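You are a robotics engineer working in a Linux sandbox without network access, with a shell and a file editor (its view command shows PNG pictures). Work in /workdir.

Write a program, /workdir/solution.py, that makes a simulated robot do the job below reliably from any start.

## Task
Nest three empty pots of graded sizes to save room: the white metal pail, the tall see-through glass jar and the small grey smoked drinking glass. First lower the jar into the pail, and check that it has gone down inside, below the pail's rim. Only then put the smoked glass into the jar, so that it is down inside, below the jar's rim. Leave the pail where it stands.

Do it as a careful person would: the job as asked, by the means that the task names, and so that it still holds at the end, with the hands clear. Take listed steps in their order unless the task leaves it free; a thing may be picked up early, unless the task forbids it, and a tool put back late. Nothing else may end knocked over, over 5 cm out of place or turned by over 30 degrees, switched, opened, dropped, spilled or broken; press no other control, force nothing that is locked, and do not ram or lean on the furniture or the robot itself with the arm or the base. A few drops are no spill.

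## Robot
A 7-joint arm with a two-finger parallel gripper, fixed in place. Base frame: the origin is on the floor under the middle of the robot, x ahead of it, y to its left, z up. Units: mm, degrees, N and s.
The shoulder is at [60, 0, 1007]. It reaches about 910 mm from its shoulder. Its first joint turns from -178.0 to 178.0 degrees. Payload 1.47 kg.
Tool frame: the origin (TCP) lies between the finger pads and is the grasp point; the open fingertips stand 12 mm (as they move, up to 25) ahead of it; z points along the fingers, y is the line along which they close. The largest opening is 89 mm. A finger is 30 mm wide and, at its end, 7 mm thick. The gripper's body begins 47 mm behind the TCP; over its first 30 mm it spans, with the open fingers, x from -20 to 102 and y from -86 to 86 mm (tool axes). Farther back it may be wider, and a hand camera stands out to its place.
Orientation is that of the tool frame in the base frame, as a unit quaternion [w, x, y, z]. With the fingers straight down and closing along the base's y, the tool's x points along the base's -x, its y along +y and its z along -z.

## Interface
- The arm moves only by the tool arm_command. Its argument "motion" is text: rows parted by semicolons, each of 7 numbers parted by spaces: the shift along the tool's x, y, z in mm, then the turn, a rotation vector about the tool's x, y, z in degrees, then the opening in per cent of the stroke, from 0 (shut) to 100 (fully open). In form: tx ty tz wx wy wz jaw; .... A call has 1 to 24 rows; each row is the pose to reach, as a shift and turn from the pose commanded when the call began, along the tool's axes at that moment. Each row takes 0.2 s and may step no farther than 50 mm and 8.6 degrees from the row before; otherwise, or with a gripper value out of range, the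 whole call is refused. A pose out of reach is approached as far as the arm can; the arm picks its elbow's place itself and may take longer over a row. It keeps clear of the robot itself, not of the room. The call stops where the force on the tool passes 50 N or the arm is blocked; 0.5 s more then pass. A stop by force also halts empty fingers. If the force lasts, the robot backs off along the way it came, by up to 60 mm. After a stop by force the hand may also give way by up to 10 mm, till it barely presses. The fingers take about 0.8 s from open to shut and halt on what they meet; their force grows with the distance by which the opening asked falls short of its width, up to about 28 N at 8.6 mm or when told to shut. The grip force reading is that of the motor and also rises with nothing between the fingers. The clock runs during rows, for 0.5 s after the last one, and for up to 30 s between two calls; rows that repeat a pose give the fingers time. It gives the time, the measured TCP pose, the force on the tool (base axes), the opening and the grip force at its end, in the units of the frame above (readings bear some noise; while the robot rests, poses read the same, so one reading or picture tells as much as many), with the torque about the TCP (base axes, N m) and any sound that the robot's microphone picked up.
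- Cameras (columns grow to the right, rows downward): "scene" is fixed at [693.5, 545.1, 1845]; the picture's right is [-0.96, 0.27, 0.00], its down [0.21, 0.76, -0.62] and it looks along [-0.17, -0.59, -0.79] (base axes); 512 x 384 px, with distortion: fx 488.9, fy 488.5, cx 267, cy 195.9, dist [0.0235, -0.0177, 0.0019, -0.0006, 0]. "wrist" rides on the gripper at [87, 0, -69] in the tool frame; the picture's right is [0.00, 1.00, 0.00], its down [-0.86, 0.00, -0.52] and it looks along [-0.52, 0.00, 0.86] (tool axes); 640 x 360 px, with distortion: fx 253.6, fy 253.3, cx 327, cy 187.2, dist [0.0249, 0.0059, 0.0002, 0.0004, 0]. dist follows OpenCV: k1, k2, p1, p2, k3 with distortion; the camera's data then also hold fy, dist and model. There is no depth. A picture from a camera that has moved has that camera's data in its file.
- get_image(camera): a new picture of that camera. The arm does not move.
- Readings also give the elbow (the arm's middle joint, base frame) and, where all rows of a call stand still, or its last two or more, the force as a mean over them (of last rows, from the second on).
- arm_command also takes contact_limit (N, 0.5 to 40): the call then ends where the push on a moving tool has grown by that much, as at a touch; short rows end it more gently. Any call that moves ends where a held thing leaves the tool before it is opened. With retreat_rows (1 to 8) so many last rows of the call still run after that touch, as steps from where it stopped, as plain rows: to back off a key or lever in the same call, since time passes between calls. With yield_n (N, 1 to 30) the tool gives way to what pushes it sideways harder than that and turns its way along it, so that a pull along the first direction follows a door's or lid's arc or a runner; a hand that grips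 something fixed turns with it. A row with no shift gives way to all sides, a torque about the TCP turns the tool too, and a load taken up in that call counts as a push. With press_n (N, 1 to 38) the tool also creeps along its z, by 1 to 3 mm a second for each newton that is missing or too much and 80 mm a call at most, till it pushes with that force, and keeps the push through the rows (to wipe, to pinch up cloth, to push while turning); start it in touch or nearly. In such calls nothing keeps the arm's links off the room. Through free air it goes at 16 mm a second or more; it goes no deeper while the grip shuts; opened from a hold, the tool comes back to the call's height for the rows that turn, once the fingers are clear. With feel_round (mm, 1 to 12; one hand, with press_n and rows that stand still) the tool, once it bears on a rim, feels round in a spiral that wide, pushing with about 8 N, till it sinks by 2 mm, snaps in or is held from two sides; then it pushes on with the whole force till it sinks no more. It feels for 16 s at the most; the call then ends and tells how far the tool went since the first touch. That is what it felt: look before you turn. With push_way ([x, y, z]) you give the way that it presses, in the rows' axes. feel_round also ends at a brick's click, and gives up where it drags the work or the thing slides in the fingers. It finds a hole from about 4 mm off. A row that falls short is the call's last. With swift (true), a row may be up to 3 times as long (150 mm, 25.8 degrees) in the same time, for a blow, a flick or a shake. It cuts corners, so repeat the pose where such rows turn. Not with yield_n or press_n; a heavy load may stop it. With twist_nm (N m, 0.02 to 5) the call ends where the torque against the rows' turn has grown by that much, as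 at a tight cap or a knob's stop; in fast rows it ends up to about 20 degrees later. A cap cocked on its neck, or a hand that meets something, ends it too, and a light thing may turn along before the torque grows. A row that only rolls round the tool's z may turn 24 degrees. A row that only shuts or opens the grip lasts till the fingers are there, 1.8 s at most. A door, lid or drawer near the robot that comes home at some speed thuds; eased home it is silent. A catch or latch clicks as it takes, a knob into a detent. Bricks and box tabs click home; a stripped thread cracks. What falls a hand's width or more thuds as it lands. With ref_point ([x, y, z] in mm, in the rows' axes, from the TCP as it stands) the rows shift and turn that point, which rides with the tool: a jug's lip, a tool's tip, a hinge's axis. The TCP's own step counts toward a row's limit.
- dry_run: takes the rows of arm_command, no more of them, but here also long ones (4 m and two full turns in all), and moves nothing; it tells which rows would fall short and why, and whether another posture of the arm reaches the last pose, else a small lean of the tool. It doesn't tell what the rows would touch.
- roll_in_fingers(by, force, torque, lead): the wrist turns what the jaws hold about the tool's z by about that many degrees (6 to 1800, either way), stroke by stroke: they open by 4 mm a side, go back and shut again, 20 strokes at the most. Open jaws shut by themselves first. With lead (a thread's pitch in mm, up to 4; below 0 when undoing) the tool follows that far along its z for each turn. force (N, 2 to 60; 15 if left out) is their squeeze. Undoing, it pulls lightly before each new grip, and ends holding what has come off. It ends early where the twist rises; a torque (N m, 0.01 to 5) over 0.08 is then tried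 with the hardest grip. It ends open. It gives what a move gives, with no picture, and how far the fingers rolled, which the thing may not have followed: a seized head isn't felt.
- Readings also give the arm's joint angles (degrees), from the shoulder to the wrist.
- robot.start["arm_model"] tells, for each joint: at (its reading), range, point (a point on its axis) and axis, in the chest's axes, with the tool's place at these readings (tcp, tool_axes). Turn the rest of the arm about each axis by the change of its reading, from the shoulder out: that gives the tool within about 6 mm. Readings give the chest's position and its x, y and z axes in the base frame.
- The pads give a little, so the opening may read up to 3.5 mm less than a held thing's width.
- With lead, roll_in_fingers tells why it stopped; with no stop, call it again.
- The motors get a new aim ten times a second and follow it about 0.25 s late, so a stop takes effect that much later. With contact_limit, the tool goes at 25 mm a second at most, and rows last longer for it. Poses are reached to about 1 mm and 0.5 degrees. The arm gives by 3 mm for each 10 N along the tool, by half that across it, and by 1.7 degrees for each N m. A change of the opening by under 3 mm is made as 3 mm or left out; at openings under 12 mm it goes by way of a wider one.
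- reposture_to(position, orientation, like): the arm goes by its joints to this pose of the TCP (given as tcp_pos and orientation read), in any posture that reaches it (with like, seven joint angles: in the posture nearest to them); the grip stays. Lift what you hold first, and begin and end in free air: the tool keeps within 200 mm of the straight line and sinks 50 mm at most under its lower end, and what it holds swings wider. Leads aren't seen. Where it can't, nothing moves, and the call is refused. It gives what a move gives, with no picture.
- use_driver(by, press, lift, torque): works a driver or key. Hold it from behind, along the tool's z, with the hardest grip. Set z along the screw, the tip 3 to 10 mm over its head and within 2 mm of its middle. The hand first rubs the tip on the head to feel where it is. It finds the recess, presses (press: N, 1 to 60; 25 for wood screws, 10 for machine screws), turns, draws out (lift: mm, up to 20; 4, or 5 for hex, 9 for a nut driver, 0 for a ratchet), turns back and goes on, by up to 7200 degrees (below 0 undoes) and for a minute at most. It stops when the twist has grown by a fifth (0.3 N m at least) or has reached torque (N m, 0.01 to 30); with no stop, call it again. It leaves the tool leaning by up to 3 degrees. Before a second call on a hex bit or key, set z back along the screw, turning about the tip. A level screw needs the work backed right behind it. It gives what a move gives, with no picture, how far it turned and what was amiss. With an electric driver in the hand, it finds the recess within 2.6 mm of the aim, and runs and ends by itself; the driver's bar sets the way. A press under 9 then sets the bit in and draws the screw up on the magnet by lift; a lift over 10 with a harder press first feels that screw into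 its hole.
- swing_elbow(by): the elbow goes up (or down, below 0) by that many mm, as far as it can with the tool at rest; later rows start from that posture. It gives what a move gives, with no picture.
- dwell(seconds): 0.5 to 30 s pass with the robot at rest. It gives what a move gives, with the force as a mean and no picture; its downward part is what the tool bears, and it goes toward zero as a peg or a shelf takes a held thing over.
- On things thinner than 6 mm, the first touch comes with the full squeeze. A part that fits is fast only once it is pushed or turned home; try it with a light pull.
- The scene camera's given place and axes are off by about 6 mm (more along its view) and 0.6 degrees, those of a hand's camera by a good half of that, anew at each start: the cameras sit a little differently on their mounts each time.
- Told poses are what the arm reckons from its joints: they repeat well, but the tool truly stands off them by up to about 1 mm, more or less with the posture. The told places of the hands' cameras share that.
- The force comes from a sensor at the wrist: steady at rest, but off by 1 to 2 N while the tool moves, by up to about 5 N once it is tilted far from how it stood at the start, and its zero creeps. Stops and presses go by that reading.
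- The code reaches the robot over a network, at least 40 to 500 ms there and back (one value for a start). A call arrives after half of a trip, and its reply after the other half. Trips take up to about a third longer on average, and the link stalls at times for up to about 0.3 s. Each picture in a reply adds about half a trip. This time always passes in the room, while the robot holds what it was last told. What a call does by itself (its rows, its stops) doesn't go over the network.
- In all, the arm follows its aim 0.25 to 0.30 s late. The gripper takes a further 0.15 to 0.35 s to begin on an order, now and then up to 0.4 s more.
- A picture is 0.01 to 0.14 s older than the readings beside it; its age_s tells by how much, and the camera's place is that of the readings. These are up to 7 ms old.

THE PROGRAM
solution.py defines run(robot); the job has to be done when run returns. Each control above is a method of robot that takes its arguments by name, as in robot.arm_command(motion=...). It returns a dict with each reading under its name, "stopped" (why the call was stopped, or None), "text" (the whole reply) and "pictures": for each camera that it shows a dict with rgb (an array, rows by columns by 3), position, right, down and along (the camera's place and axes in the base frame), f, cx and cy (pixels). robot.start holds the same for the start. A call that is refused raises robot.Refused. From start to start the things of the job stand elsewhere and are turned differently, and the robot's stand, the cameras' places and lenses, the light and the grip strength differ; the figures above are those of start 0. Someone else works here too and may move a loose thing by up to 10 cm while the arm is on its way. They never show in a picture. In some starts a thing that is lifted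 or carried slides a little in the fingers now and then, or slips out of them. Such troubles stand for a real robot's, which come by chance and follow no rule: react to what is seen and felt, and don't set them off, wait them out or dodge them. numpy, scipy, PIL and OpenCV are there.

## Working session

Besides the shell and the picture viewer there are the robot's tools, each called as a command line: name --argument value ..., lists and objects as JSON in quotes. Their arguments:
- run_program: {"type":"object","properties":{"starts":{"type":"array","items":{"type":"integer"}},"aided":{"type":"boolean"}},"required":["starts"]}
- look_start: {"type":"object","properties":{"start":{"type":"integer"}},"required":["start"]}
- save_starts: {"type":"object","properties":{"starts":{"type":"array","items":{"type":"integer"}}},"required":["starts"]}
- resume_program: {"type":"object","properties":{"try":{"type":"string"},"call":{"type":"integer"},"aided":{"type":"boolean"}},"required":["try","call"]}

Start 0 reads:
time_s: 0.0
tcp_pos: [331.1, 208.7, 1320.9]
orientation: [0.0, 0.001, 1.0, 0.0]
ft_force: [0.0, 0.0, 0.0]
wrist_torque: [0.0, 0.0, 0.0]
finger_gap: 88.8
gripper_force: 0.1
joint angles: [37.5, -3.2, 0.0, 56.9, 0.0, 126.3, -142.4]
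elbow: [89.1, 22.2, 1302.0]
chest position: [-0.0, -0.0, 1007.1]
chest axes: [[1.0, -0.0002, 0.0], [0.0002, 1.0, 0.0], [0.0, 0.0, 1.0]]
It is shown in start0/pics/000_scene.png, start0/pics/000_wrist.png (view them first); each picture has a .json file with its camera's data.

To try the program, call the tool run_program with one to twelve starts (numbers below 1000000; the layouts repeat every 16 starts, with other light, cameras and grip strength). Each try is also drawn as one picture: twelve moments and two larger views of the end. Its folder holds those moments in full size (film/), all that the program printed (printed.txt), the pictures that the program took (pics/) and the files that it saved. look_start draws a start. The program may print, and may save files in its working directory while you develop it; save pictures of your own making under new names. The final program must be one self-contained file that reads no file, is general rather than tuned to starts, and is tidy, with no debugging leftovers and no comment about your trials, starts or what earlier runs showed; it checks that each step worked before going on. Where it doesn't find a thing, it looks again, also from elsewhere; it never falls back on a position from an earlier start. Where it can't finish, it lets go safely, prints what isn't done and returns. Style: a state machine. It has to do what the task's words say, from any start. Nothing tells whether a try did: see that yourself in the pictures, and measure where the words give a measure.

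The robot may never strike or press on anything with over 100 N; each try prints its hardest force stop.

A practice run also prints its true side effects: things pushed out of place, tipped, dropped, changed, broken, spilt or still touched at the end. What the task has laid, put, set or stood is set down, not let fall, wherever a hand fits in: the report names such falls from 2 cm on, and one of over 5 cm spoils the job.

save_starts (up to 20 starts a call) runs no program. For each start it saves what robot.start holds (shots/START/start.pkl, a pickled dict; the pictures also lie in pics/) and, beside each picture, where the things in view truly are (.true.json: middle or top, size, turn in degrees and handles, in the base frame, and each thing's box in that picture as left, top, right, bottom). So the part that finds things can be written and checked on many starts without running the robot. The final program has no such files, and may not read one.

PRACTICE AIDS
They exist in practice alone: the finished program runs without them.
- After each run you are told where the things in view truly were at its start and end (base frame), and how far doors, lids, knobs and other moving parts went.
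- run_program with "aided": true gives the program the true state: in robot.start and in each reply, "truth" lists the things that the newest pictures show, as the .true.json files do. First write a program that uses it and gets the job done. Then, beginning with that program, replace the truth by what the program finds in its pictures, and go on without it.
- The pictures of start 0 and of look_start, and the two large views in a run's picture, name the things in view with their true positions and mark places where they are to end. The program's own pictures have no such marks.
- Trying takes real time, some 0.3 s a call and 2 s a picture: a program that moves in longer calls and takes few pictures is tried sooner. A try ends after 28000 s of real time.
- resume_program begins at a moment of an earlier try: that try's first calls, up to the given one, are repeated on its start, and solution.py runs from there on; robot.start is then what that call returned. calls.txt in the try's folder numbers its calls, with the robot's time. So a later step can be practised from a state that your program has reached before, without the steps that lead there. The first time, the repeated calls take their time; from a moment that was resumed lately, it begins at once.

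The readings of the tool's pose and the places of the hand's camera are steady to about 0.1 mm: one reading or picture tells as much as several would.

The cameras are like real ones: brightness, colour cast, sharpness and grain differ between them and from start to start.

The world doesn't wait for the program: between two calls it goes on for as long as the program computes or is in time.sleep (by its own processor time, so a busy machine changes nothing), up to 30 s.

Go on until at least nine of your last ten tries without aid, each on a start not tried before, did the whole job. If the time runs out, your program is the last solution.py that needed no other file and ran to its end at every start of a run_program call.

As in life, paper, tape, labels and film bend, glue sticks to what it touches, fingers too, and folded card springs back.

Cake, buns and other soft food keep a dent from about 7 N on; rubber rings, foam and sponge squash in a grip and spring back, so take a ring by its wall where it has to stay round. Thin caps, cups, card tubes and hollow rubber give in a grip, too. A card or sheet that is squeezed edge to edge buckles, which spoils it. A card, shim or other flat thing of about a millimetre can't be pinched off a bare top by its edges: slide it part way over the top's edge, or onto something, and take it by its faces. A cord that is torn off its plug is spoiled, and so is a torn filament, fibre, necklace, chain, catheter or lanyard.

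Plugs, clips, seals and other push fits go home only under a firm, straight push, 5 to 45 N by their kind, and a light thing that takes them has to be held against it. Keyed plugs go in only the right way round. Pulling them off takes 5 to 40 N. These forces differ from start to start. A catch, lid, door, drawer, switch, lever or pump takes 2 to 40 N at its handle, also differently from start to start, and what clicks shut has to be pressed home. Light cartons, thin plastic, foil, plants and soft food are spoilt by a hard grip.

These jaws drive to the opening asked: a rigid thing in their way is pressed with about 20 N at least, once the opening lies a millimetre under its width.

```bash
cd /workdir && ls -laR . | head -50 && cat start0/pics/*.json; nproc; free -g; python3 -c "import cv2, scipy, numpy, sys; print(cv2.__version__, scipy.__version__, numpy.__version__, sys.version)"; pip list 2>/dev/null
```

```text
.:
total 16
drwxr-xr-x  4 agent agent 4096 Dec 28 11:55 .
drwxr-xr-x 22 root  root  4096 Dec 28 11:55 ..
drwxr-xr-x  2 agent agent 4096 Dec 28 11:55 pics
drwxr-xr-x  3 agent agent 4096 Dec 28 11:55 start0

./pics:
total 8
drwxr-xr-x 2 agent agent 4096 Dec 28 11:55 .
drwxr-xr-x 4 agent agent 4096 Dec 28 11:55 ..

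./start0:
total 12
drwxr-xr-x 3 agent agent 4096 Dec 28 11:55 .
drwxr-xr-x 4 agent agent 4096 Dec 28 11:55 ..
drwxr-xr-x 2 agent agent 4096 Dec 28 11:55 pics

./start0/pics:
total 688
drwxr-xr-x 2 agent agent   4096 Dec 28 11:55 .
drwxr-xr-x 3 agent agent   4096 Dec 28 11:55 ..
-rw-r--r-- 1 agent agent    275 Jan  1  1970 000_scene.json
-rw-r--r-- 1 agent agent 313446 Jan  1  1970 000_scene.png
-rw-r--r-- 1 agent agent    266 Jan  1  1970 000_wrist.json
-rw-r--r-- 1 agent agent 372716 Jan  1  1970 000_wrist.png
{"position": [693.5, 545.1, 1845.0], "right": [-0.9628, 0.2702, 0.0], "down": [0.2128, 0.7581, -0.6165], "along": [-0.1666, -0.5936, -0.7874], "f": 488.9, "cx": 267.0, "cy": 195.9, "fy": 488.5, "dist": [0.0235, -0.0177, 0.0019, -0.0006, 0], "model": "radial", "age_s": 0.074}{"position": [243.7, 208.4, 1389.4], "right": [0.0022, 1.0, 0.0014], "down": [0.8562, -0.0026, 0.5166], "along": [0.5166, 0.0, -0.8562], "f": 253.6, "cx": 327.0, "cy": 187.2, "fy": 253.3, "dist": [0.0249, 0.0059, 0.0002, 0.0004, 0], "model": "radial", "age_s": 0.05}2
               total        used        free      shared  buff/cache   available
Mem:               3           0           3           0           0           3
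Swap:              0           0           0
4.12.0 1.16.1 2.3.5 3.13.15 (main, Aug  5 2026, 12:25:43) [GCC 15.3.0]
```

View /workdir/start0/pics/000_scene.png

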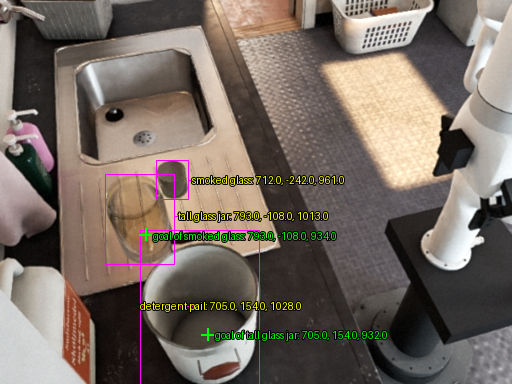

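View /workdir/start0/pics/000_wrist.png

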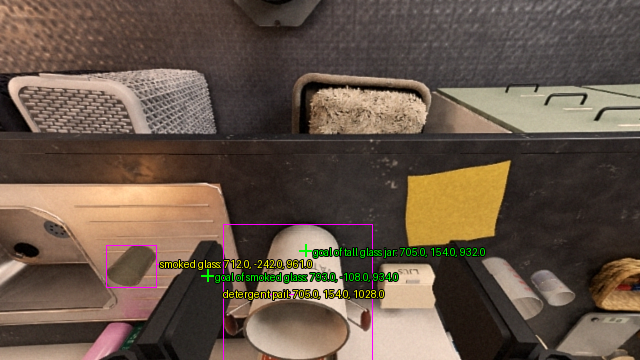

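save_starts --starts '[0,1,2,3,4,5,6,7,8,9,10,11,12,13,14,15]'

```text
shots/0: start.pkl, pics/000_scene.true.json, pics/000_wrist.true.json
shots/1: start.pkl, pics/000_scene.true.json, pics/000_wrist.true.json
shots/2: start.pkl, pics/000_scene.true.json, pics/000_wrist.true.json
shots/3: start.pkl, pics/000_scene.true.json, pics/000_wrist.true.json
shots/4: start.pkl, pics/000_scene.true.json, pics/000_wrist.true.json
shots/5: start.pkl, pics/000_scene.true.json, pics/000_wrist.true.json
shots/6: start.pkl, pics/000_scene.true.json, pics/000_wrist.true.json
shots/7: start.pkl, pics/000_scene.true.json, pics/000_wrist.true.json
shots/8: start.pkl, pics/000_scene.true.json, pics/000_wrist.true.json
shots/9: start.pkl, pics/000_scene.true.json, pics/000_wrist.true.json
shots/10: start.pkl, pics/000_scene.true.json, pics/000_wrist.true.json
shots/11: start.pkl, pics/000_scene.true.json, pics/000_wrist.true.json
shots/12: start.pkl, pics/000_scene.true.json, pics/000_wrist.true.json
shots/13: start.pkl, pics/000_scene.true.json, pics/000_wrist.true.json
shots/14: start.pkl, pics/000_scene.true.json, pics/000_wrist.true.json
shots/15: start.pkl, pics/000_scene.true.json, pics/000_wrist.true.json
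```

```bash
cd /workdir && ls -R shots/0; cat shots/0/pics/*.true.json; echo; python3 -c "
import pickle
d=pickle.load(open('shots/0/start.pkl','rb'))
for k,v in d.items():
    if k=='pictures':
        for c,p in v.items(): print(c,{a:(b if a!='rgb' else b.shape) for a,b in p.items()})
    else: print(k,v)
"
python3 - <<'E'
import json,pickle
for s in range(16):
    d=pickle.load(open(f'/workdir/shots/{s}/start.pkl','rb'))
    print(s,d['tcp_pos'],d['orientation'],d['pictures']['scene']['position'], d['pictures']['scene']['rgb'].shape,d['pictures']['scene']['f'],d['pictures']['wrist']['f'],d['pictures']['wrist']['rgb'].shape)
    for c in ['scene','wrist']:
        t=json.load(open(f'/workdir/shots/{s}/pics/000_{c}.true.json'))
        print('   ',c,t)
E
```

```text
shots/0:
pics
start.pkl

shots/0/pics:
000_scene.json
000_scene.png
000_scene.true.json
000_wrist.json
000_wrist.png
000_wrist.true.json
{"time_s": 0.0, "things": [{"name": "tall glass jar", "centre": [793.0, -108.0, 1013.0], "size": [114.0, 109.0, 172.0], "yaw": -15.0, "tilt": 0, "foot_top_z": [927.0, 1099.0], "box": [105, 174, 174, 264]}, {"name": "detergent pail", "centre": [705.0, 154.0, 1028.0], "size": [270.0, 184.0, 205.0], "yaw": -88.0, "tilt": 0, "foot_top_z": [925.0, 1130.0], "handles": [[700.0, 279.0, 1110.0], [710.0, 29.0, 1110.0]], "box": [140, 230, 259, 385]}, {"name": "smoked glass", "centre": [712.0, -242.0, 961.0], "size": [68.0, 68.0, 68.0], "yaw": -61.0, "tilt": 0, "foot_top_z": [927.0, 995.0], "box": [156, 160, 188, 199]}]}{"time_s": 0.0, "things": [{"name": "tall glass jar", "centre": [793.0, -108.0, 1013.0], "size": [114.0, 109.0, 172.0], "yaw": -15.0, "tilt": 0, "foot_top_z": [927.0, 1099.0]}, {"name": "detergent pail", "centre": [705.0, 154.0, 1028.0], "size": [270.0, 184.0, 205.0],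 "yaw": -88.0, "tilt": 0, "foot_top_z": [925.0, 1130.0], "handles": [[700.0, 279.0, 1110.0], [710.0, 29.0, 1110.0]], "box": [223, 224, 372, 363]}, {"name": "smoked glass", "centre": [712.0, -242.0, 961.0], "size": [68.0, 68.0, 68.0], "yaw": -61.0, "tilt": 0, "foot_top_z": [927.0, 995.0], "box": [106, 245, 156, 287]}]}
stopped None
text time_s: 0.0
tcp_pos: [331.1, 208.7, 1320.9]
orientation: [0.0, 0.001, 1.0, 0.0]
ft_force: [0.0, 0.0, 0.0]
wrist_torque: [0.0, 0.0, 0.0]
finger_gap: 88.8
gripper_force: 0.1
joint angles: [37.5, -3.2, 0.0, 56.9, 0.0, 126.3, -142.4]
elbow: [89.1, 22.2, 1302.0]
chest position: [-0.0, -0.0, 1007.1]
chest axes: [[1.0, -0.0002, 0.0], [0.0002, 1.0, 0.0], [0.0, 0.0, 1.0]]
time_s 0.0
tcp_pos [331.1, 208.7, 1320.9]
orientation [0.0, 0.001, 1.0, 0.0]
ft_force [0.0, 0.0, 0.0]
wrist_torque [0.0, 0.0, 0.0]
finger_gap 88.8
gripper_force 0.1
joint angles [37.5, -3.2, 0.0, 56.9, 0.0, 126.3, -142.4]
elbow [89.1, 22.2, 1302.0]
chest position [-0.0, -0.0, 1007.1]
chest axes [[1.0, -0.0002, 0.0], [0.0002, 1.0, 0.0], [0.0, 0.0, 1.0]]
scene {'position': array([ 693.5,  545.1, 1845. ]), 'right': array([-0.9628,  0.2702,  0.    ]), 'down': array([ 0.2128,  0.7581, -0.6165]), 'along': array([-0.1666, -0.5936, -0.7874]), 'f': 488.9, 'cx': 267.0, 'cy': 195.9, 'fy': 488.5, 'dist': array([ 0.0235, -0.0177,  0.0019, -0.0006,  0.    ]), 'model': 'radial', 'age_s': 0.074, 'rgb': (384, 512, 3)}
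wrist {'position': array([ 243.7,  208.4, 1389.4]), 'right': array([0.0022, 1.    , 0.0014]), 'down': array([ 0.8562, -0.0026,  0.5166]), 'along': array([ 0.5166,  0.    , -0.8562]), 'f': 253.6, 'cx': 327.0, 'cy': 187.2, 'fy': 253.3, 'dist': array([0.0249, 0.0059, 0.0002, 0.0004, 0.    ]), 'model': 'radial', 'age_s': 0.05, 'rgb': (360, 640, 3)}
arm_model {'at': [37.54, -3.2, 0.05, 56.91, 0.02, 126.3, -142.36], 'range': [[-175.0, 175.0], [-116.0, 118.0], [-175.0, 175.0], [-3.0, 181.0], [-175.0, 175.0], [-95.0, 178.0], [-175.0, 175.0]], 'point': [[60.0, 0.0, 0.0], [60.0, 0.0, 0.0], [47.0, -10.0, 292.5], [88.6, 22.0, 295.5], [271.0, 162.4, 560.6], [271.0, 162.4, 560.6], [331.2, 208.8, 463.6]], 'axis': [[0.0, 0.0, 1.0], [-0.6093, 0.793, 0.0], [-0.0443, -0.034, 0.9984], [-0.6099, 0.7925, 0.0], [0.6388, 0.4916, 0.5918], [-0.61, 0.7924, 0.0002], [-0.0004, 0.0, -1.0]], 'slides': [False, False, False, False, False, False, False], 'tcp': [331.1, 208.8, 313.8], 'tool_axes': [[-1.0, 0.0009, 0.0004], [0.0009, 1.0, 0.0], [-0.0004, 0.0, -1.0]]}
0 [331.1, 208.7, 1320.9] [0.0, 0.001, 1.0, 0.0] [ 693.5  545.1 1845. ] (384, 512, 3) 488.9 253.6 (360, 640, 3)
    scene {'time_s': 0.0, 'things': [{'name': 'tall glass jar', 'centre': [793.0, -108.0, 1013.0], 'size': [114.0, 109.0, 172.0], 'yaw': -15.0, 'tilt': 0, 'foot_top_z': [927.0, 1099.0], 'box': [105, 174, 174, 264]}, {'name': 'detergent pail', 'centre': [705.0, 154.0, 1028.0], 'size': [270.0, 184.0, 205.0], 'yaw': -88.0, 'tilt': 0, 'foot_top_z': [925.0, 1130.0], 'handles': [[700.0, 279.0, 1110.0], [710.0, 29.0, 1110.0]], 'box': [140, 230, 259, 385]}, {'name': 'smoked glass', 'centre': [712.0, -242.0, 961.0], 'size': [68.0, 68.0, 68.0], 'yaw': -61.0, 'tilt': 0, 'foot_top_z': [927.0, 995.0], 'box': [156, 160, 188, 199]}]}
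    wrist {'time_s': 0.0, 'things': [{'name': 'tall glass jar', 'centre': [793.0, -108.0, 1013.0], 'size': [114.0, 109.0, 172.0], 'yaw': -15.0, 'tilt': 0, 'foot_top_z': [927.0, 1099.0]}, {'name': 'detergent pail', 'centre': [705.0, 154.0, 1028.0], 'size': [270.0, 184.0, 205.0], 'yaw': -88.0, 'tilt': 0, 'foot_top_z': [925.0, 1130.0], 'handles': [[700.0, 279.0, 1110.0], [710.0, 29.0, 1110.0]], 'box': [223, 224, 372, 363]}, {'name': 'smoked glass', 'centre': [712.0, -242.0, 961.0], 'size': [68.0, 68.0, 68.0], 'yaw': -61.0, 'tilt': 0, 'foot_top_z': [927.0, 995.0], 'box': [106, 245, 156, 287]}]}
1 [320.2, 6.2, 1320.8] [-0.001, -0.001, 1.0, 0.0] [ 857.  -429.9 1860.1] (384, 512, 3) 348.6 253.6 (360, 640, 3)
    scene {'time_s': 0.0, 'things': [{'name': 'tall glass jar', 'centre': [814.0, -115.0, 1013.0], 'size': [114.0, 109.0, 172.0], 'yaw': 142.0, 'tilt': 0, 'foot_top_z': [927.0, 1099.0], 'box': [303, 280, 360, 349]}, {'name': 'detergent pail', 'centre': [527.0, 130.0, 1028.0], 'size': [270.0, 184.0, 205.0], 'yaw': -87.0, 'tilt': 0, 'foot_top_z': [925.0, 1130.0], 'handles': [[520.0, 255.0, 1110.0], [534.0, 5.0, 1110.0]], 'box': [254, 141, 323, 232]}, {'name': 'smoked glass', 'centre': [552.0, -107.0, 961.0], 'size': [68.0, 68.0, 68.0], 'yaw': -26.0, 'tilt': 0, 'foot_top_z': [927.0, 995.0], 'box': [233, 248, 258, 279]}]}
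    wrist {'time_s': 0.0, 'things': [{'name': 'tall glass jar', 'centre': [814.0, -115.0, 1013.0], 'size': [114.0, 109.0, 172.0], 'yaw': 142.0, 'tilt': 0, 'foot_top_z': [927.0, 1099.0], 'box': [245, 268, 303, 361]}, {'name': 'detergent pail', 'centre': [527.0, 130.0, 1028.0], 'size': [270.0, 184.0, 205.0], 'yaw': -87.0, 'tilt': 0, 'foot_top_z': [925.0, 1130.0], 'handles': [[520.0, 255.0, 1110.0], [534.0, 5.0, 1110.0]], 'box': [319, 157, 503, 308]}, {'name': 'smoked glass', 'centre': [552.0, -107.0, 961.0], 'size': [68.0, 68.0, 68.0], 'yaw': -26.0, 'tilt': 0, 'foot_top_z': [927.0, 995.0], 'box': [252, 191, 289, 234]}]}
2 [319.1, -25.9, 1321.0] [0.001, 0.001, 1.0, 0.0] [ 820.5  472.8 1935.4] (384, 512, 3) 473.9 253.6 (360, 640, 3)
    scene {'time_s': 0.0, 'things': [{'name': 'tall glass jar', 'centre': [624.0, -284.0, 1013.0], 'size': [114.0, 109.0, 172.0], 'yaw': -21.0, 'tilt': 0, 'foot_top_z': [927.0, 1099.0], 'box': [164, 152, 216, 227]}, {'name': 'detergent pail', 'centre': [624.0, 155.0, 1028.0], 'size': [270.0, 184.0, 205.0], 'yaw': -74.0, 'tilt': 0, 'foot_top_z': [925.0, 1130.0], 'handles': [[589.0, 275.0, 1110.0], [660.0, 35.0, 1110.0]], 'box': [220, 264, 343, 393]}, {'name': 'smoked glass', 'centre': [811.0, -299.0, 961.0], 'size': [68.0, 68.0, 68.0], 'yaw': 83.0, 'tilt': 0, 'foot_top_z': [927.0, 995.0], 'box': [104, 208, 137, 245]}]}
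    wrist {'time_s': 0.0, 'things': [{'name': 'tall glass jar', 'centre': [624.0, -284.0, 1013.0], 'size': [114.0, 109.0, 172.0], 'yaw': -21.0, 'tilt': 0, 'foot_top_z': [927.0, 1099.0], 'box': [153, 208, 244, 293]}, {'name': 'detergent pail', 'centre': [624.0, 155.0, 1028.0], 'size': [270.0, 184.0, 205.0], 'yaw': -74.0, 'tilt': 0, 'foot_top_z': [925.0, 1130.0], 'handles': [[589.0, 275.0, 1110.0], [660.0, 35.0, 1110.0]], 'box': [356, 197, 522, 340]}, {'name': 'smoked glass', 'centre': [811.0, -299.0, 961.0], 'size': [68.0, 68.0, 68.0], 'yaw': 83.0, 'tilt': 0, 'foot_top_z': [927.0, 995.0], 'box': [224, 275, 241, 310]}]}
3 [293.4, 127.4, 1321.0] [0.0, 0.0, 1.0, 0.0] [ 770.6  810.9 2096. ] (384, 512, 3) 528.6 253.6 (360, 640, 3)
    scene {'time_s': 0.0, 'things': [{'name': 'tall glass jar', 'centre': [813.0, -140.0, 1013.0], 'size': [114.0, 109.0, 172.0], 'yaw': -111.0, 'tilt': 0, 'foot_top_z': [927.0, 1099.0], 'box': [138, 166, 189, 235]}, {'name': 'detergent pail', 'centre': [792.0, 178.0, 1028.0], 'size': [270.0, 184.0, 205.0], 'yaw': 107.0, 'tilt': 0, 'foot_top_z': [925.0, 1130.0], 'handles': [[828.0, 58.0, 1110.0], [756.0, 298.0, 1110.0]], 'box': [138, 233, 228, 352]}, {'name': 'smoked glass', 'centre': [685.0, -288.0, 961.0], 'size': [68.0, 68.0, 68.0], 'yaw': -50.0, 'tilt': 0, 'foot_top_z': [927.0, 995.0], 'box': [191, 151, 215, 182]}]}
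    wrist {'time_s': 0.0, 'things': [{'name': 'tall glass jar', 'centre': [813.0, -140.0, 1013.0], 'size': [114.0, 109.0, 172.0], 'yaw': -111.0, 'tilt': 0, 'foot_top_z': [927.0, 1099.0], 'box': [194, 272, 251, 362]}, {'name': 'detergent pail', 'centre': [792.0, 178.0, 1028.0], 'size': [270.0, 184.0, 205.0], 'yaw': 107.0, 'tilt': 0, 'foot_top_z': [925.0, 1130.0], 'handles': [[828.0, 58.0, 1110.0], [756.0, 298.0, 1110.0]], 'box': [288, 257, 414, 362]}, {'name': 'smoked glass', 'centre': [685.0, -288.0, 961.0], 'size': [68.0, 68.0, 68.0], 'yaw': -50.0, 'tilt': 0, 'foot_top_z': [927.0, 995.0], 'box': [128, 242, 174, 282]}]}
4 [320.1, 12.7, 1321.2] [0.0, 0.002, 1.0, 0.0] [ 486.9  262.7 2110.7] (384, 512, 3) 528.6 253.6 (360, 640, 3)
    scene {'time_s': 0.0, 'things': [{'name': 'tall glass jar', 'centre': [557.0, 13.0, 1013.0], 'size': [114.0, 109.0, 172.0], 'yaw': -156.0, 'tilt': 0, 'foot_top_z': [927.0, 1099.0], 'box': [149, 118, 214, 183]}, {'name': 'detergent pail', 'centre': [456.0, 342.0, 1028.0], 'size': [270.0, 184.0, 205.0], 'yaw': -77.0, 'tilt': 0, 'foot_top_z': [925.0, 1130.0], 'handles': [[428.0, 464.0, 1110.0], [484.0, 220.0, 1110.0]], 'box': [239, 216, 346, 347]}, {'name': 'smoked glass', 'centre': [726.0, -42.0, 961.0], 'size': [68.0, 68.0, 68.0], 'yaw': 44.0, 'tilt': 0, 'foot_top_z': [927.0, 995.0], 'box': [85, 146, 123, 180]}]}
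    wrist {'time_s': 0.0, 'things': [{'name': 'tall glass jar', 'centre': [557.0, 13.0, 1013.0], 'size': [114.0, 109.0, 172.0], 'yaw': -156.0, 'tilt': 0, 'foot_top_z': [927.0, 1099.0], 'box': [296, 182, 360, 283]}, {'name': 'detergent pail', 'centre': [456.0, 342.0, 1028.0], 'size': [270.0, 184.0, 205.0], 'yaw': -77.0, 'tilt': 0, 'foot_top_z': [925.0, 1130.0], 'handles': [[428.0, 464.0, 1110.0], [484.0, 220.0, 1110.0]], 'box': [450, 118, 679, 281]}, {'name': 'smoked glass', 'centre': [726.0, -42.0, 961.0], 'size': [68.0, 68.0, 68.0], 'yaw': 44.0, 'tilt': 0, 'foot_top_z': [927.0, 995.0], 'box': [291, 249, 320, 288]}]}
5 [342.3, 190.2, 1321.3] [0.001, 0.0, 1.0, 0.002] [ 743.3 -525.3 1820.3] (384, 512, 3) 422.6 253.6 (360, 640, 3)
    scene {'time_s': 0.0, 'things': [{'name': 'tall glass jar', 'centre': [829.0, -138.0, 1013.0], 'size': [114.0, 109.0, 172.0], 'yaw': 63.0, 'tilt': 0, 'foot_top_z': [927.0, 1099.0], 'box': [316, 279, 384, 365]}, {'name': 'detergent pail', 'centre': [633.0, 106.0, 1028.0], 'size': [270.0, 184.0, 205.0], 'yaw': 176.0, 'tilt': 0, 'foot_top_z': [925.0, 1130.0], 'handles': [[758.0, 97.0, 1110.0], [508.0, 114.0, 1110.0]], 'box': [224, 152, 340, 259]}, {'name': 'smoked glass', 'centre': [616.0, -97.0, 961.0], 'size': [68.0, 68.0, 68.0], 'yaw': -18.0, 'tilt': 0, 'foot_top_z': [927.0, 995.0], 'box': [237, 273, 268, 313]}]}
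    wrist {'time_s': 0.0, 'things': [{'name': 'tall glass jar', 'centre': [829.0, -138.0, 1013.0], 'size': [114.0, 109.0, 172.0], 'yaw': 63.0, 'tilt': 0, 'foot_top_z': [927.0, 1099.0]}, {'name': 'detergent pail', 'centre': [633.0, 106.0, 1028.0], 'size': [270.0, 184.0, 205.0], 'yaw': 176.0, 'tilt': 0, 'foot_top_z': [925.0, 1130.0], 'handles': [[758.0, 97.0, 1110.0], [508.0, 114.0, 1110.0]], 'box': [225, 192, 335, 339]}, {'name': 'smoked glass', 'centre': [616.0, -97.0, 961.0], 'size': [68.0, 68.0, 68.0], 'yaw': -18.0, 'tilt': 0, 'foot_top_z': [927.0, 995.0], 'box': [168, 206, 214, 250]}]}
6 [294.0, 126.7, 1321.4] [0.001, 0.0, 1.0, 0.0] [ 557.   618.6 1802.8] (384, 512, 3) 439.1 253.6 (360, 640, 3)
    scene {'time_s': 0.0, 'things': [{'name': 'tall glass jar', 'centre': [814.0, -154.0, 1013.0], 'size': [114.0, 109.0, 172.0], 'yaw': -154.0, 'tilt': 0, 'foot_top_z': [927.0, 1099.0], 'box': [106, 160, 166, 240]}, {'name': 'detergent pail', 'centre': [551.0, 168.0, 1028.0], 'size': [270.0, 184.0, 205.0], 'yaw': 82.0, 'tilt': 0, 'foot_top_z': [925.0, 1130.0], 'handles': [[533.0, 44.0, 1110.0], [569.0, 292.0, 1110.0]], 'box': [195, 226, 301, 369]}, {'name': 'smoked glass', 'centre': [679.0, -236.0, 961.0], 'size': [68.0, 68.0, 68.0], 'yaw': -31.0, 'tilt': 0, 'foot_top_z': [927.0, 995.0], 'box': [182, 172, 209, 206]}]}
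    wrist {'time_s': 0.0, 'things': [{'name': 'tall glass jar', 'centre': [814.0, -154.0, 1013.0], 'size': [114.0, 109.0, 172.0], 'yaw': -154.0, 'tilt': 0, 'foot_top_z': [927.0, 1099.0], 'box': [201, 277, 246, 371]}, {'name': 'detergent pail', 'centre': [551.0, 168.0, 1028.0], 'size': [270.0, 184.0, 205.0], 'yaw': 82.0, 'tilt': 0, 'foot_top_z': [925.0, 1130.0], 'handles': [[533.0, 44.0, 1110.0], [569.0, 292.0, 1110.0]], 'box': [270, 180, 438, 328]}, {'name': 'smoked glass', 'centre': [679.0, -236.0, 961.0], 'size': [68.0, 68.0, 68.0], 'yaw': -31.0, 'tilt': 0, 'foot_top_z': [927.0, 995.0], 'box': [149, 245, 190, 285]}]}
7 [141.7, -287.2, 1348.3] [0.0, 0.0, 1.0, 0.0] [ 808.4  228.6 1918.5] (384, 512, 3) 443.3 253.6 (360, 640, 3)
    scene {'time_s': 0.0, 'things': [{'name': 'tall glass jar', 'centre': [555.0, -418.0, 1013.0], 'size': [114.0, 109.0, 172.0], 'yaw': -136.0, 'tilt': 0, 'foot_top_z': [927.0, 1099.0], 'box': [144, 163, 199, 237]}, {'name': 'detergent pail', 'centre': [575.0, -112.0, 1028.0], 'size': [270.0, 184.0, 205.0], 'yaw': 98.0, 'tilt': 0, 'foot_top_z': [925.0, 1130.0], 'handles': [[592.0, -236.0, 1110.0], [557.0, 11.0, 1110.0]], 'box': [187, 225, 301, 341]}, {'name': 'smoked glass', 'centre': [456.0, -597.0, 961.0], 'size': [68.0, 68.0, 68.0], 'yaw': 180.0, 'tilt': 0, 'foot_top_z': [927.0, 995.0], 'box': [154, 138, 181, 170]}]}
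    wrist {'time_s': 0.0, 'things': [{'name': 'tall glass jar', 'centre': [555.0, -418.0, 1013.0], 'size': [114.0, 109.0, 172.0], 'yaw': -136.0, 'tilt': 0, 'foot_top_z': [927.0, 1099.0], 'box': [239, 237, 300, 327]}, {'name': 'detergent pail', 'centre': [575.0, -112.0, 1028.0], 'size': [270.0, 184.0, 205.0], 'yaw': 98.0, 'tilt': 0, 'foot_top_z': [925.0, 1130.0], 'handles': [[592.0, -236.0, 1110.0], [557.0, 11.0, 1110.0]], 'box': [347, 233, 452, 359]}, {'name': 'smoked glass', 'centre': [456.0, -597.0, 961.0], 'size': [68.0, 68.0, 68.0], 'yaw': 180.0, 'tilt': 0, 'foot_top_z': [927.0, 995.0], 'box': [172, 214, 213, 251]}]}
8 [313.0, 69.3, 1321.2] [0.0, 0.001, 1.0, 0.001] [ -42.9  791.5 1914.1] (384, 512, 3) 453.1 253.6 (360, 640, 3)
    scene {'time_s': 0.0, 'things': [{'name': 'tall glass jar', 'centre': [591.0, 371.0, 1013.0], 'size': [114.0, 109.0, 172.0], 'yaw': -155.0, 'tilt': 0, 'foot_top_z': [927.0, 1099.0], 'box': [176, 148, 226, 221]}, {'name': 'detergent pail', 'centre': [317.0, 541.0, 1028.0], 'size': [270.0, 184.0, 205.0], 'yaw': 106.0, 'tilt': 0, 'foot_top_z': [925.0, 1130.0], 'handles': [[352.0, 421.0, 1110.0], [283.0, 661.0, 1110.0]], 'box': [174, 221, 271, 348]}, {'name': 'smoked glass', 'centre': [763.0, 340.0, 961.0], 'size': [68.0, 68.0, 68.0], 'yaw': 50.0, 'tilt': 0, 'foot_top_z': [927.0, 995.0], 'box': [157, 142, 184, 174]}]}
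    wrist {'time_s': 0.0, 'things': [{'name': 'tall glass jar', 'centre': [591.0, 371.0, 1013.0], 'size': [114.0, 109.0, 172.0], 'yaw': -155.0, 'tilt': 0, 'foot_top_z': [927.0, 1099.0], 'box': [433, 202, 538, 305]}, {'name': 'detergent pail', 'centre': [317.0, 541.0, 1028.0], 'size': [270.0, 184.0, 205.0], 'yaw': 106.0, 'tilt': 0, 'foot_top_z': [925.0, 1130.0], 'handles': [[352.0, 421.0, 1110.0], [283.0, 661.0, 1110.0]], 'box': [551, 35, 682, 194]}, {'name': 'smoked glass', 'centre': [763.0, 340.0, 961.0], 'size': [68.0, 68.0, 68.0], 'yaw': 50.0, 'tilt': 0, 'foot_top_z': [927.0, 995.0], 'box': [418, 267, 424, 281]}]}
9 [301.0, -108.8, 1320.7] [-0.002, -0.002, 1.0, 0.0] [ 705.   411.8 2034.5] (384, 512, 3) 528.6 253.6 (360, 640, 3)
    scene {'time_s': 0.0, 'things': [{'name': 'tall glass jar', 'centre': [738.0, 66.0, 1013.0], 'size': [114.0, 109.0, 172.0], 'yaw': 6.0, 'tilt': 0, 'foot_top_z': [927.0, 1099.0], 'box': [104, 281, 180, 360]}, {'name': 'detergent pail', 'centre': [482.0, 305.0, 1028.0], 'size': [270.0, 184.0, 205.0], 'yaw': 110.0, 'tilt': 0, 'foot_top_z': [925.0, 1130.0], 'handles': [[525.0, 187.0, 1110.0], [439.0, 423.0, 1110.0]], 'box': [259, 268, 407, 389]}, {'name': 'smoked glass', 'centre': [728.0, -89.0, 961.0], 'size': [68.0, 68.0, 68.0], 'yaw': -89.0, 'tilt': 0, 'foot_top_z': [927.0, 995.0], 'box': [93, 247, 132, 286]}]}
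    wrist {'time_s': 0.0, 'things': [{'name': 'tall glass jar', 'centre': [738.0, 66.0, 1013.0], 'size': [114.0, 109.0, 172.0], 'yaw': 6.0, 'tilt': 0, 'foot_top_z': [927.0, 1099.0], 'box': [372, 251, 436, 345]}, {'name': 'detergent pail', 'centre': [482.0, 305.0, 1028.0], 'size': [270.0, 184.0, 205.0], 'yaw': 110.0, 'tilt': 0, 'foot_top_z': [925.0, 1130.0], 'handles': [[525.0, 187.0, 1110.0], [439.0, 423.0, 1110.0]], 'box': [483, 143, 680, 300]}, {'name': 'smoked glass', 'centre': [728.0, -89.0, 961.0], 'size': [68.0, 68.0, 68.0], 'yaw': -89.0, 'tilt': 0, 'foot_top_z': [927.0, 995.0], 'box': [321, 254, 349, 292]}]}
10 [319.8, -13.9, 1321.2] [0.0, 0.0, 1.0, 0.0] [ 141.5  264.  2045.4] (384, 512, 3) 514.8 253.6 (360, 640, 3)
    scene {'time_s': 0.0, 'things': [{'name': 'tall glass jar', 'centre': [649.0, 403.0, 1013.0], 'size': [114.0, 109.0, 172.0], 'yaw': 78.0, 'tilt': 0, 'foot_top_z': [927.0, 1099.0], 'box': [272, 124, 326, 202]}, {'name': 'detergent pail', 'centre': [369.0, 614.0, 1028.0], 'size': [270.0, 184.0, 205.0], 'yaw': -111.0, 'tilt': 0, 'foot_top_z': [925.0, 1130.0], 'handles': [[414.0, 731.0, 1110.0], [324.0, 497.0, 1110.0]], 'box': [90, 171, 202, 288]}, {'name': 'smoked glass', 'centre': [687.0, 224.0, 961.0], 'size': [68.0, 68.0, 68.0], 'yaw': 97.0, 'tilt': 0, 'foot_top_z': [927.0, 995.0], 'box': [360, 169, 394, 207]}]}
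    wrist {'time_s': 0.0, 'things': [{'name': 'tall glass jar', 'centre': [649.0, 403.0, 1013.0], 'size': [114.0, 109.0, 172.0], 'yaw': 78.0, 'tilt': 0, 'foot_top_z': [927.0, 1099.0], 'box': [476, 219, 595, 321]}, {'name': 'detergent pail', 'centre': [369.0, 614.0, 1028.0], 'size': [270.0, 184.0, 205.0], 'yaw': -111.0, 'tilt': 0, 'foot_top_z': [925.0, 1130.0], 'handles': [[414.0, 731.0, 1110.0], [324.0, 497.0, 1110.0]], 'box': [628, 82, 680, 174]}, {'name': 'smoked glass', 'centre': [687.0, 224.0, 961.0], 'size': [68.0, 68.0, 68.0], 'yaw': 97.0, 'tilt': 0, 'foot_top_z': [927.0, 995.0], 'box': [410, 239, 430, 273]}]}
11 [316.0, 57.0, 1321.4] [0.001, 0.0, 1.0, 0.0] [ 794.3  178.9 2018.4] (384, 512, 3) 528.6 253.6 (360, 640, 3)
    scene {'time_s': 0.0, 'things': [{'name': 'tall glass jar', 'centre': [845.0, -119.0, 1013.0], 'size': [114.0, 109.0, 172.0], 'yaw': 0.0, 'tilt': 0, 'foot_top_z': [927.0, 1099.0], 'box': [105, 212, 182, 285]}, {'name': 'detergent pail', 'centre': [732.0, 172.0, 1028.0], 'size': [270.0, 184.0, 205.0], 'yaw': -164.0, 'tilt': 0, 'foot_top_z': [925.0, 1130.0], 'handles': [[852.0, 205.0, 1110.0], [612.0, 138.0, 1110.0]], 'box': [231, 258, 351, 397]}, {'name': 'smoked glass', 'centre': [667.0, -94.0, 961.0], 'size': [68.0, 68.0, 68.0], 'yaw': 146.0, 'tilt': 0, 'foot_top_z': [927.0, 995.0], 'box': [210, 189, 244, 228]}]}
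    wrist {'time_s': 0.0, 'things': [{'name': 'tall glass jar', 'centre': [845.0, -119.0, 1013.0], 'size': [114.0, 109.0, 172.0], 'yaw': 0.0, 'tilt': 0, 'foot_top_z': [927.0, 1099.0], 'box': [221, 279, 283, 373]}, {'name': 'detergent pail', 'centre': [732.0, 172.0, 1028.0], 'size': [270.0, 184.0, 205.0], 'yaw': -164.0, 'tilt': 0, 'foot_top_z': [925.0, 1130.0], 'handles': [[852.0, 205.0, 1110.0], [612.0, 138.0, 1110.0]], 'box': [336, 239, 440, 374]}, {'name': 'smoked glass', 'centre': [667.0, -94.0, 961.0], 'size': [68.0, 68.0, 68.0], 'yaw': 146.0, 'tilt': 0, 'foot_top_z': [927.0, 995.0], 'box': [241, 235, 277, 277]}]}
12 [320.7, -3.3, 1321.1] [0.001, 0.002, 1.0, 0.0] [ 637.7  238.6 2036. ] (384, 512, 3) 433.3 253.6 (360, 640, 3)
    scene {'time_s': 0.0, 'things': [{'name': 'tall glass jar', 'centre': [780.0, -97.0, 1013.0], 'size': [114.0, 109.0, 172.0], 'yaw': 58.0, 'tilt': 0, 'foot_top_z': [927.0, 1099.0], 'box': [102, 219, 168, 278]}, {'name': 'detergent pail', 'centre': [482.0, 197.0, 1028.0], 'size': [270.0, 184.0, 205.0], 'yaw': 167.0, 'tilt': 0, 'foot_top_z': [925.0, 1130.0], 'handles': [[604.0, 170.0, 1110.0], [360.0, 224.0, 1110.0]], 'box': [253, 230, 374, 322]}, {'name': 'smoked glass', 'centre': [672.0, -234.0, 961.0], 'size': [68.0, 68.0, 68.0], 'yaw': -78.0, 'tilt': 0, 'foot_top_z': [927.0, 995.0], 'box': [136, 172, 167, 203]}]}
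    wrist {'time_s': 0.0, 'things': [{'name': 'tall glass jar', 'centre': [780.0, -97.0, 1013.0], 'size': [114.0, 109.0, 172.0], 'yaw': 58.0, 'tilt': 0, 'foot_top_z': [927.0, 1099.0], 'box': [258, 261, 315, 355]}, {'name': 'detergent pail', 'centre': [482.0, 197.0, 1028.0], 'size': [270.0, 184.0, 205.0], 'yaw': 167.0, 'tilt': 0, 'foot_top_z': [925.0, 1130.0], 'handles': [[604.0, 170.0, 1110.0], [360.0, 224.0, 1110.0]], 'box': [386, 137, 556, 299]}, {'name': 'smoked glass', 'centre': [672.0, -234.0, 961.0], 'size': [68.0, 68.0, 68.0], 'yaw': -78.0, 'tilt': 0, 'foot_top_z': [927.0, 995.0], 'box': [221, 235, 247, 275]}]}
13 [332.7, 207.0, 1321.0] [0.001, 0.001, 1.0, 0.0] [ 488.8 -614.6 1925. ] (384, 512, 3) 418.4 253.6 (360, 640, 3)
    scene {'time_s': 0.0, 'things': [{'name': 'tall glass jar', 'centre': [722.0, -200.0, 1013.0], 'size': [114.0, 109.0, 172.0], 'yaw': -42.0, 'tilt': 0, 'foot_top_z': [927.0, 1099.0], 'box': [310, 240, 367, 313]}, {'name': 'detergent pail', 'centre': [580.0, 104.0, 1028.0], 'size': [270.0, 184.0, 205.0], 'yaw': 56.0, 'tilt': 0, 'foot_top_z': [925.0, 1130.0], 'handles': [[509.0, 1.0, 1110.0], [651.0, 207.0, 1110.0]], 'box': [221, 127, 295, 227]}, {'name': 'smoked glass', 'centre': [782.0, -341.0, 961.0], 'size': [68.0, 68.0, 68.0], 'yaw': 31.0, 'tilt': 0, 'foot_top_z': [927.0, 995.0], 'box': [360, 320, 395, 358]}]}
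    wrist {'time_s': 0.0, 'things': [{'name': 'tall glass jar', 'centre': [722.0, -200.0, 1013.0], 'size': [114.0, 109.0, 172.0], 'yaw': -42.0, 'tilt': 0, 'foot_top_z': [927.0, 1099.0], 'box': [80, 240, 188, 341]}, {'name': 'detergent pail', 'centre': [580.0, 104.0, 1028.0], 'size': [270.0, 184.0, 205.0], 'yaw': 56.0, 'tilt': 0, 'foot_top_z': [925.0, 1130.0], 'handles': [[509.0, 1.0, 1110.0], [651.0, 207.0, 1110.0]], 'box': [176, 177, 340, 324]}, {'name': 'smoked glass', 'centre': [782.0, -341.0, 961.0], 'size': [68.0, 68.0, 68.0], 'yaw': 31.0, 'tilt': 0, 'foot_top_z': [927.0, 995.0], 'box': [78, 266, 128, 308]}]}
14 [316.1, 52.6, 1320.9] [0.0, 0.001, 1.0, 0.0] [ 527.7  572.7 1905.6] (384, 512, 3) 474.9 253.6 (360, 640, 3)
    scene {'time_s': 0.0, 'things': [{'name': 'tall glass jar', 'centre': [587.0, -126.0, 1013.0], 'size': [114.0, 109.0, 172.0], 'yaw': -81.0, 'tilt': 0, 'foot_top_z': [927.0, 1099.0], 'box': [207, 155, 257, 231]}, {'name': 'detergent pail', 'centre': [564.0, 141.0, 1028.0], 'size': [270.0, 184.0, 205.0], 'yaw': 64.0, 'tilt': 0, 'foot_top_z': [925.0, 1130.0], 'handles': [[508.0, 29.0, 1110.0], [620.0, 253.0, 1110.0]], 'box': [189, 218, 292, 352]}, {'name': 'smoked glass', 'centre': [800.0, -260.0, 961.0], 'size': [68.0, 68.0, 68.0], 'yaw': 138.0, 'tilt': 0, 'foot_top_z': [927.0, 995.0], 'box': [138, 153, 168, 187]}]}
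    wrist {'time_s': 0.0, 'things': [{'name': 'tall glass jar', 'centre': [587.0, -126.0, 1013.0], 'size': [114.0, 109.0, 172.0], 'yaw': -81.0, 'tilt': 0, 'foot_top_z': [927.0, 1099.0], 'box': [210, 196, 274, 296]}, {'name': 'detergent pail', 'centre': [564.0, 141.0, 1028.0], 'size': [270.0, 184.0, 205.0], 'yaw': 64.0, 'tilt': 0, 'foot_top_z': [925.0, 1130.0], 'handles': [[508.0, 29.0, 1110.0], [620.0, 253.0, 1110.0]], 'box': [301, 176, 428, 320]}, {'name': 'smoked glass', 'centre': [800.0, -260.0, 961.0], 'size': [68.0, 68.0, 68.0], 'yaw': 138.0, 'tilt': 0, 'foot_top_z': [927.0, 995.0]}]}
15 [319.5, 21.8, 1321.4] [0.001, 0.001, 1.0, 0.0] [ 924.8 -511.6 1841.7] (384, 512, 3) 360.5 253.6 (360, 640, 3)
    scene {'time_s': 0.0, 'things': [{'name': 'tall glass jar', 'centre': [801.0, -174.0, 1013.0], 'size': [114.0, 109.0, 172.0], 'yaw': 166.0, 'tilt': 0, 'foot_top_z': [927.0, 1099.0], 'box': [297, 269, 352, 341]}, {'name': 'detergent pail', 'centre': [642.0, 50.0, 1028.0], 'size': [270.0, 184.0, 205.0], 'yaw': 163.0, 'tilt': 0, 'foot_top_z': [925.0, 1130.0], 'handles': [[762.0, 13.0, 1110.0], [522.0, 86.0, 1110.0]], 'box': [295, 158, 371, 254]}, {'name': 'smoked glass', 'centre': [672.0, -338.0, 961.0], 'size': [68.0, 68.0, 68.0], 'yaw': 54.0, 'tilt': 0, 'foot_top_z': [927.0, 995.0], 'box': [223, 308, 251, 345]}]}
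    wrist {'time_s': 0.0, 'things': [{'name': 'tall glass jar', 'centre': [801.0, -174.0, 1013.0], 'size': [114.0, 109.0, 172.0], 'yaw': 166.0, 'tilt': 0, 'foot_top_z': [927.0, 1099.0], 'box': [208, 265, 275, 360]}, {'name': 'detergent pail', 'centre': [642.0, 50.0, 1028.0], 'size': [270.0, 184.0, 205.0], 'yaw': 163.0, 'tilt': 0, 'foot_top_z': [925.0, 1130.0], 'handles': [[762.0, 13.0, 1110.0], [522.0, 86.0, 1110.0]], 'box': [286, 205, 401, 349]}, {'name': 'smoked glass', 'centre': [672.0, -338.0, 961.0], 'size': [68.0, 68.0, 68.0], 'yaw': 54.0, 'tilt': 0, 'foot_top_z': [927.0, 995.0], 'box': [145, 235, 188, 276]}]}
```

```bash
cd /workdir && mkdir -p dev/v && python3 - <<'E'
import json,pickle,numpy as np,cv2
for c in ['scene','wrist']:
  for h in range(2 if c=='wrist' else 2):
    ims=[]
    for s in range(h*8,h*8+8):
        d=pickle.load(open(f'/workdir/shots/{s}/start.pkl','rb'))
        im=d['pictures'][c]['rgb'][:,:,::-1].copy()
        cv2.putText(im,str(s),(5,25),0,1,(0,255,255),2)
        ims.append(im)
    n=3
    while len(ims)%n: ims.append(ims[0]*0)
    cv2.imwrite(f'dev/v/{c}{h}.png',np.vstack([np.hstack(ims[i:i+n]) for i in range(0,len(ims),n)]))
E
```

```text
(no output)
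```

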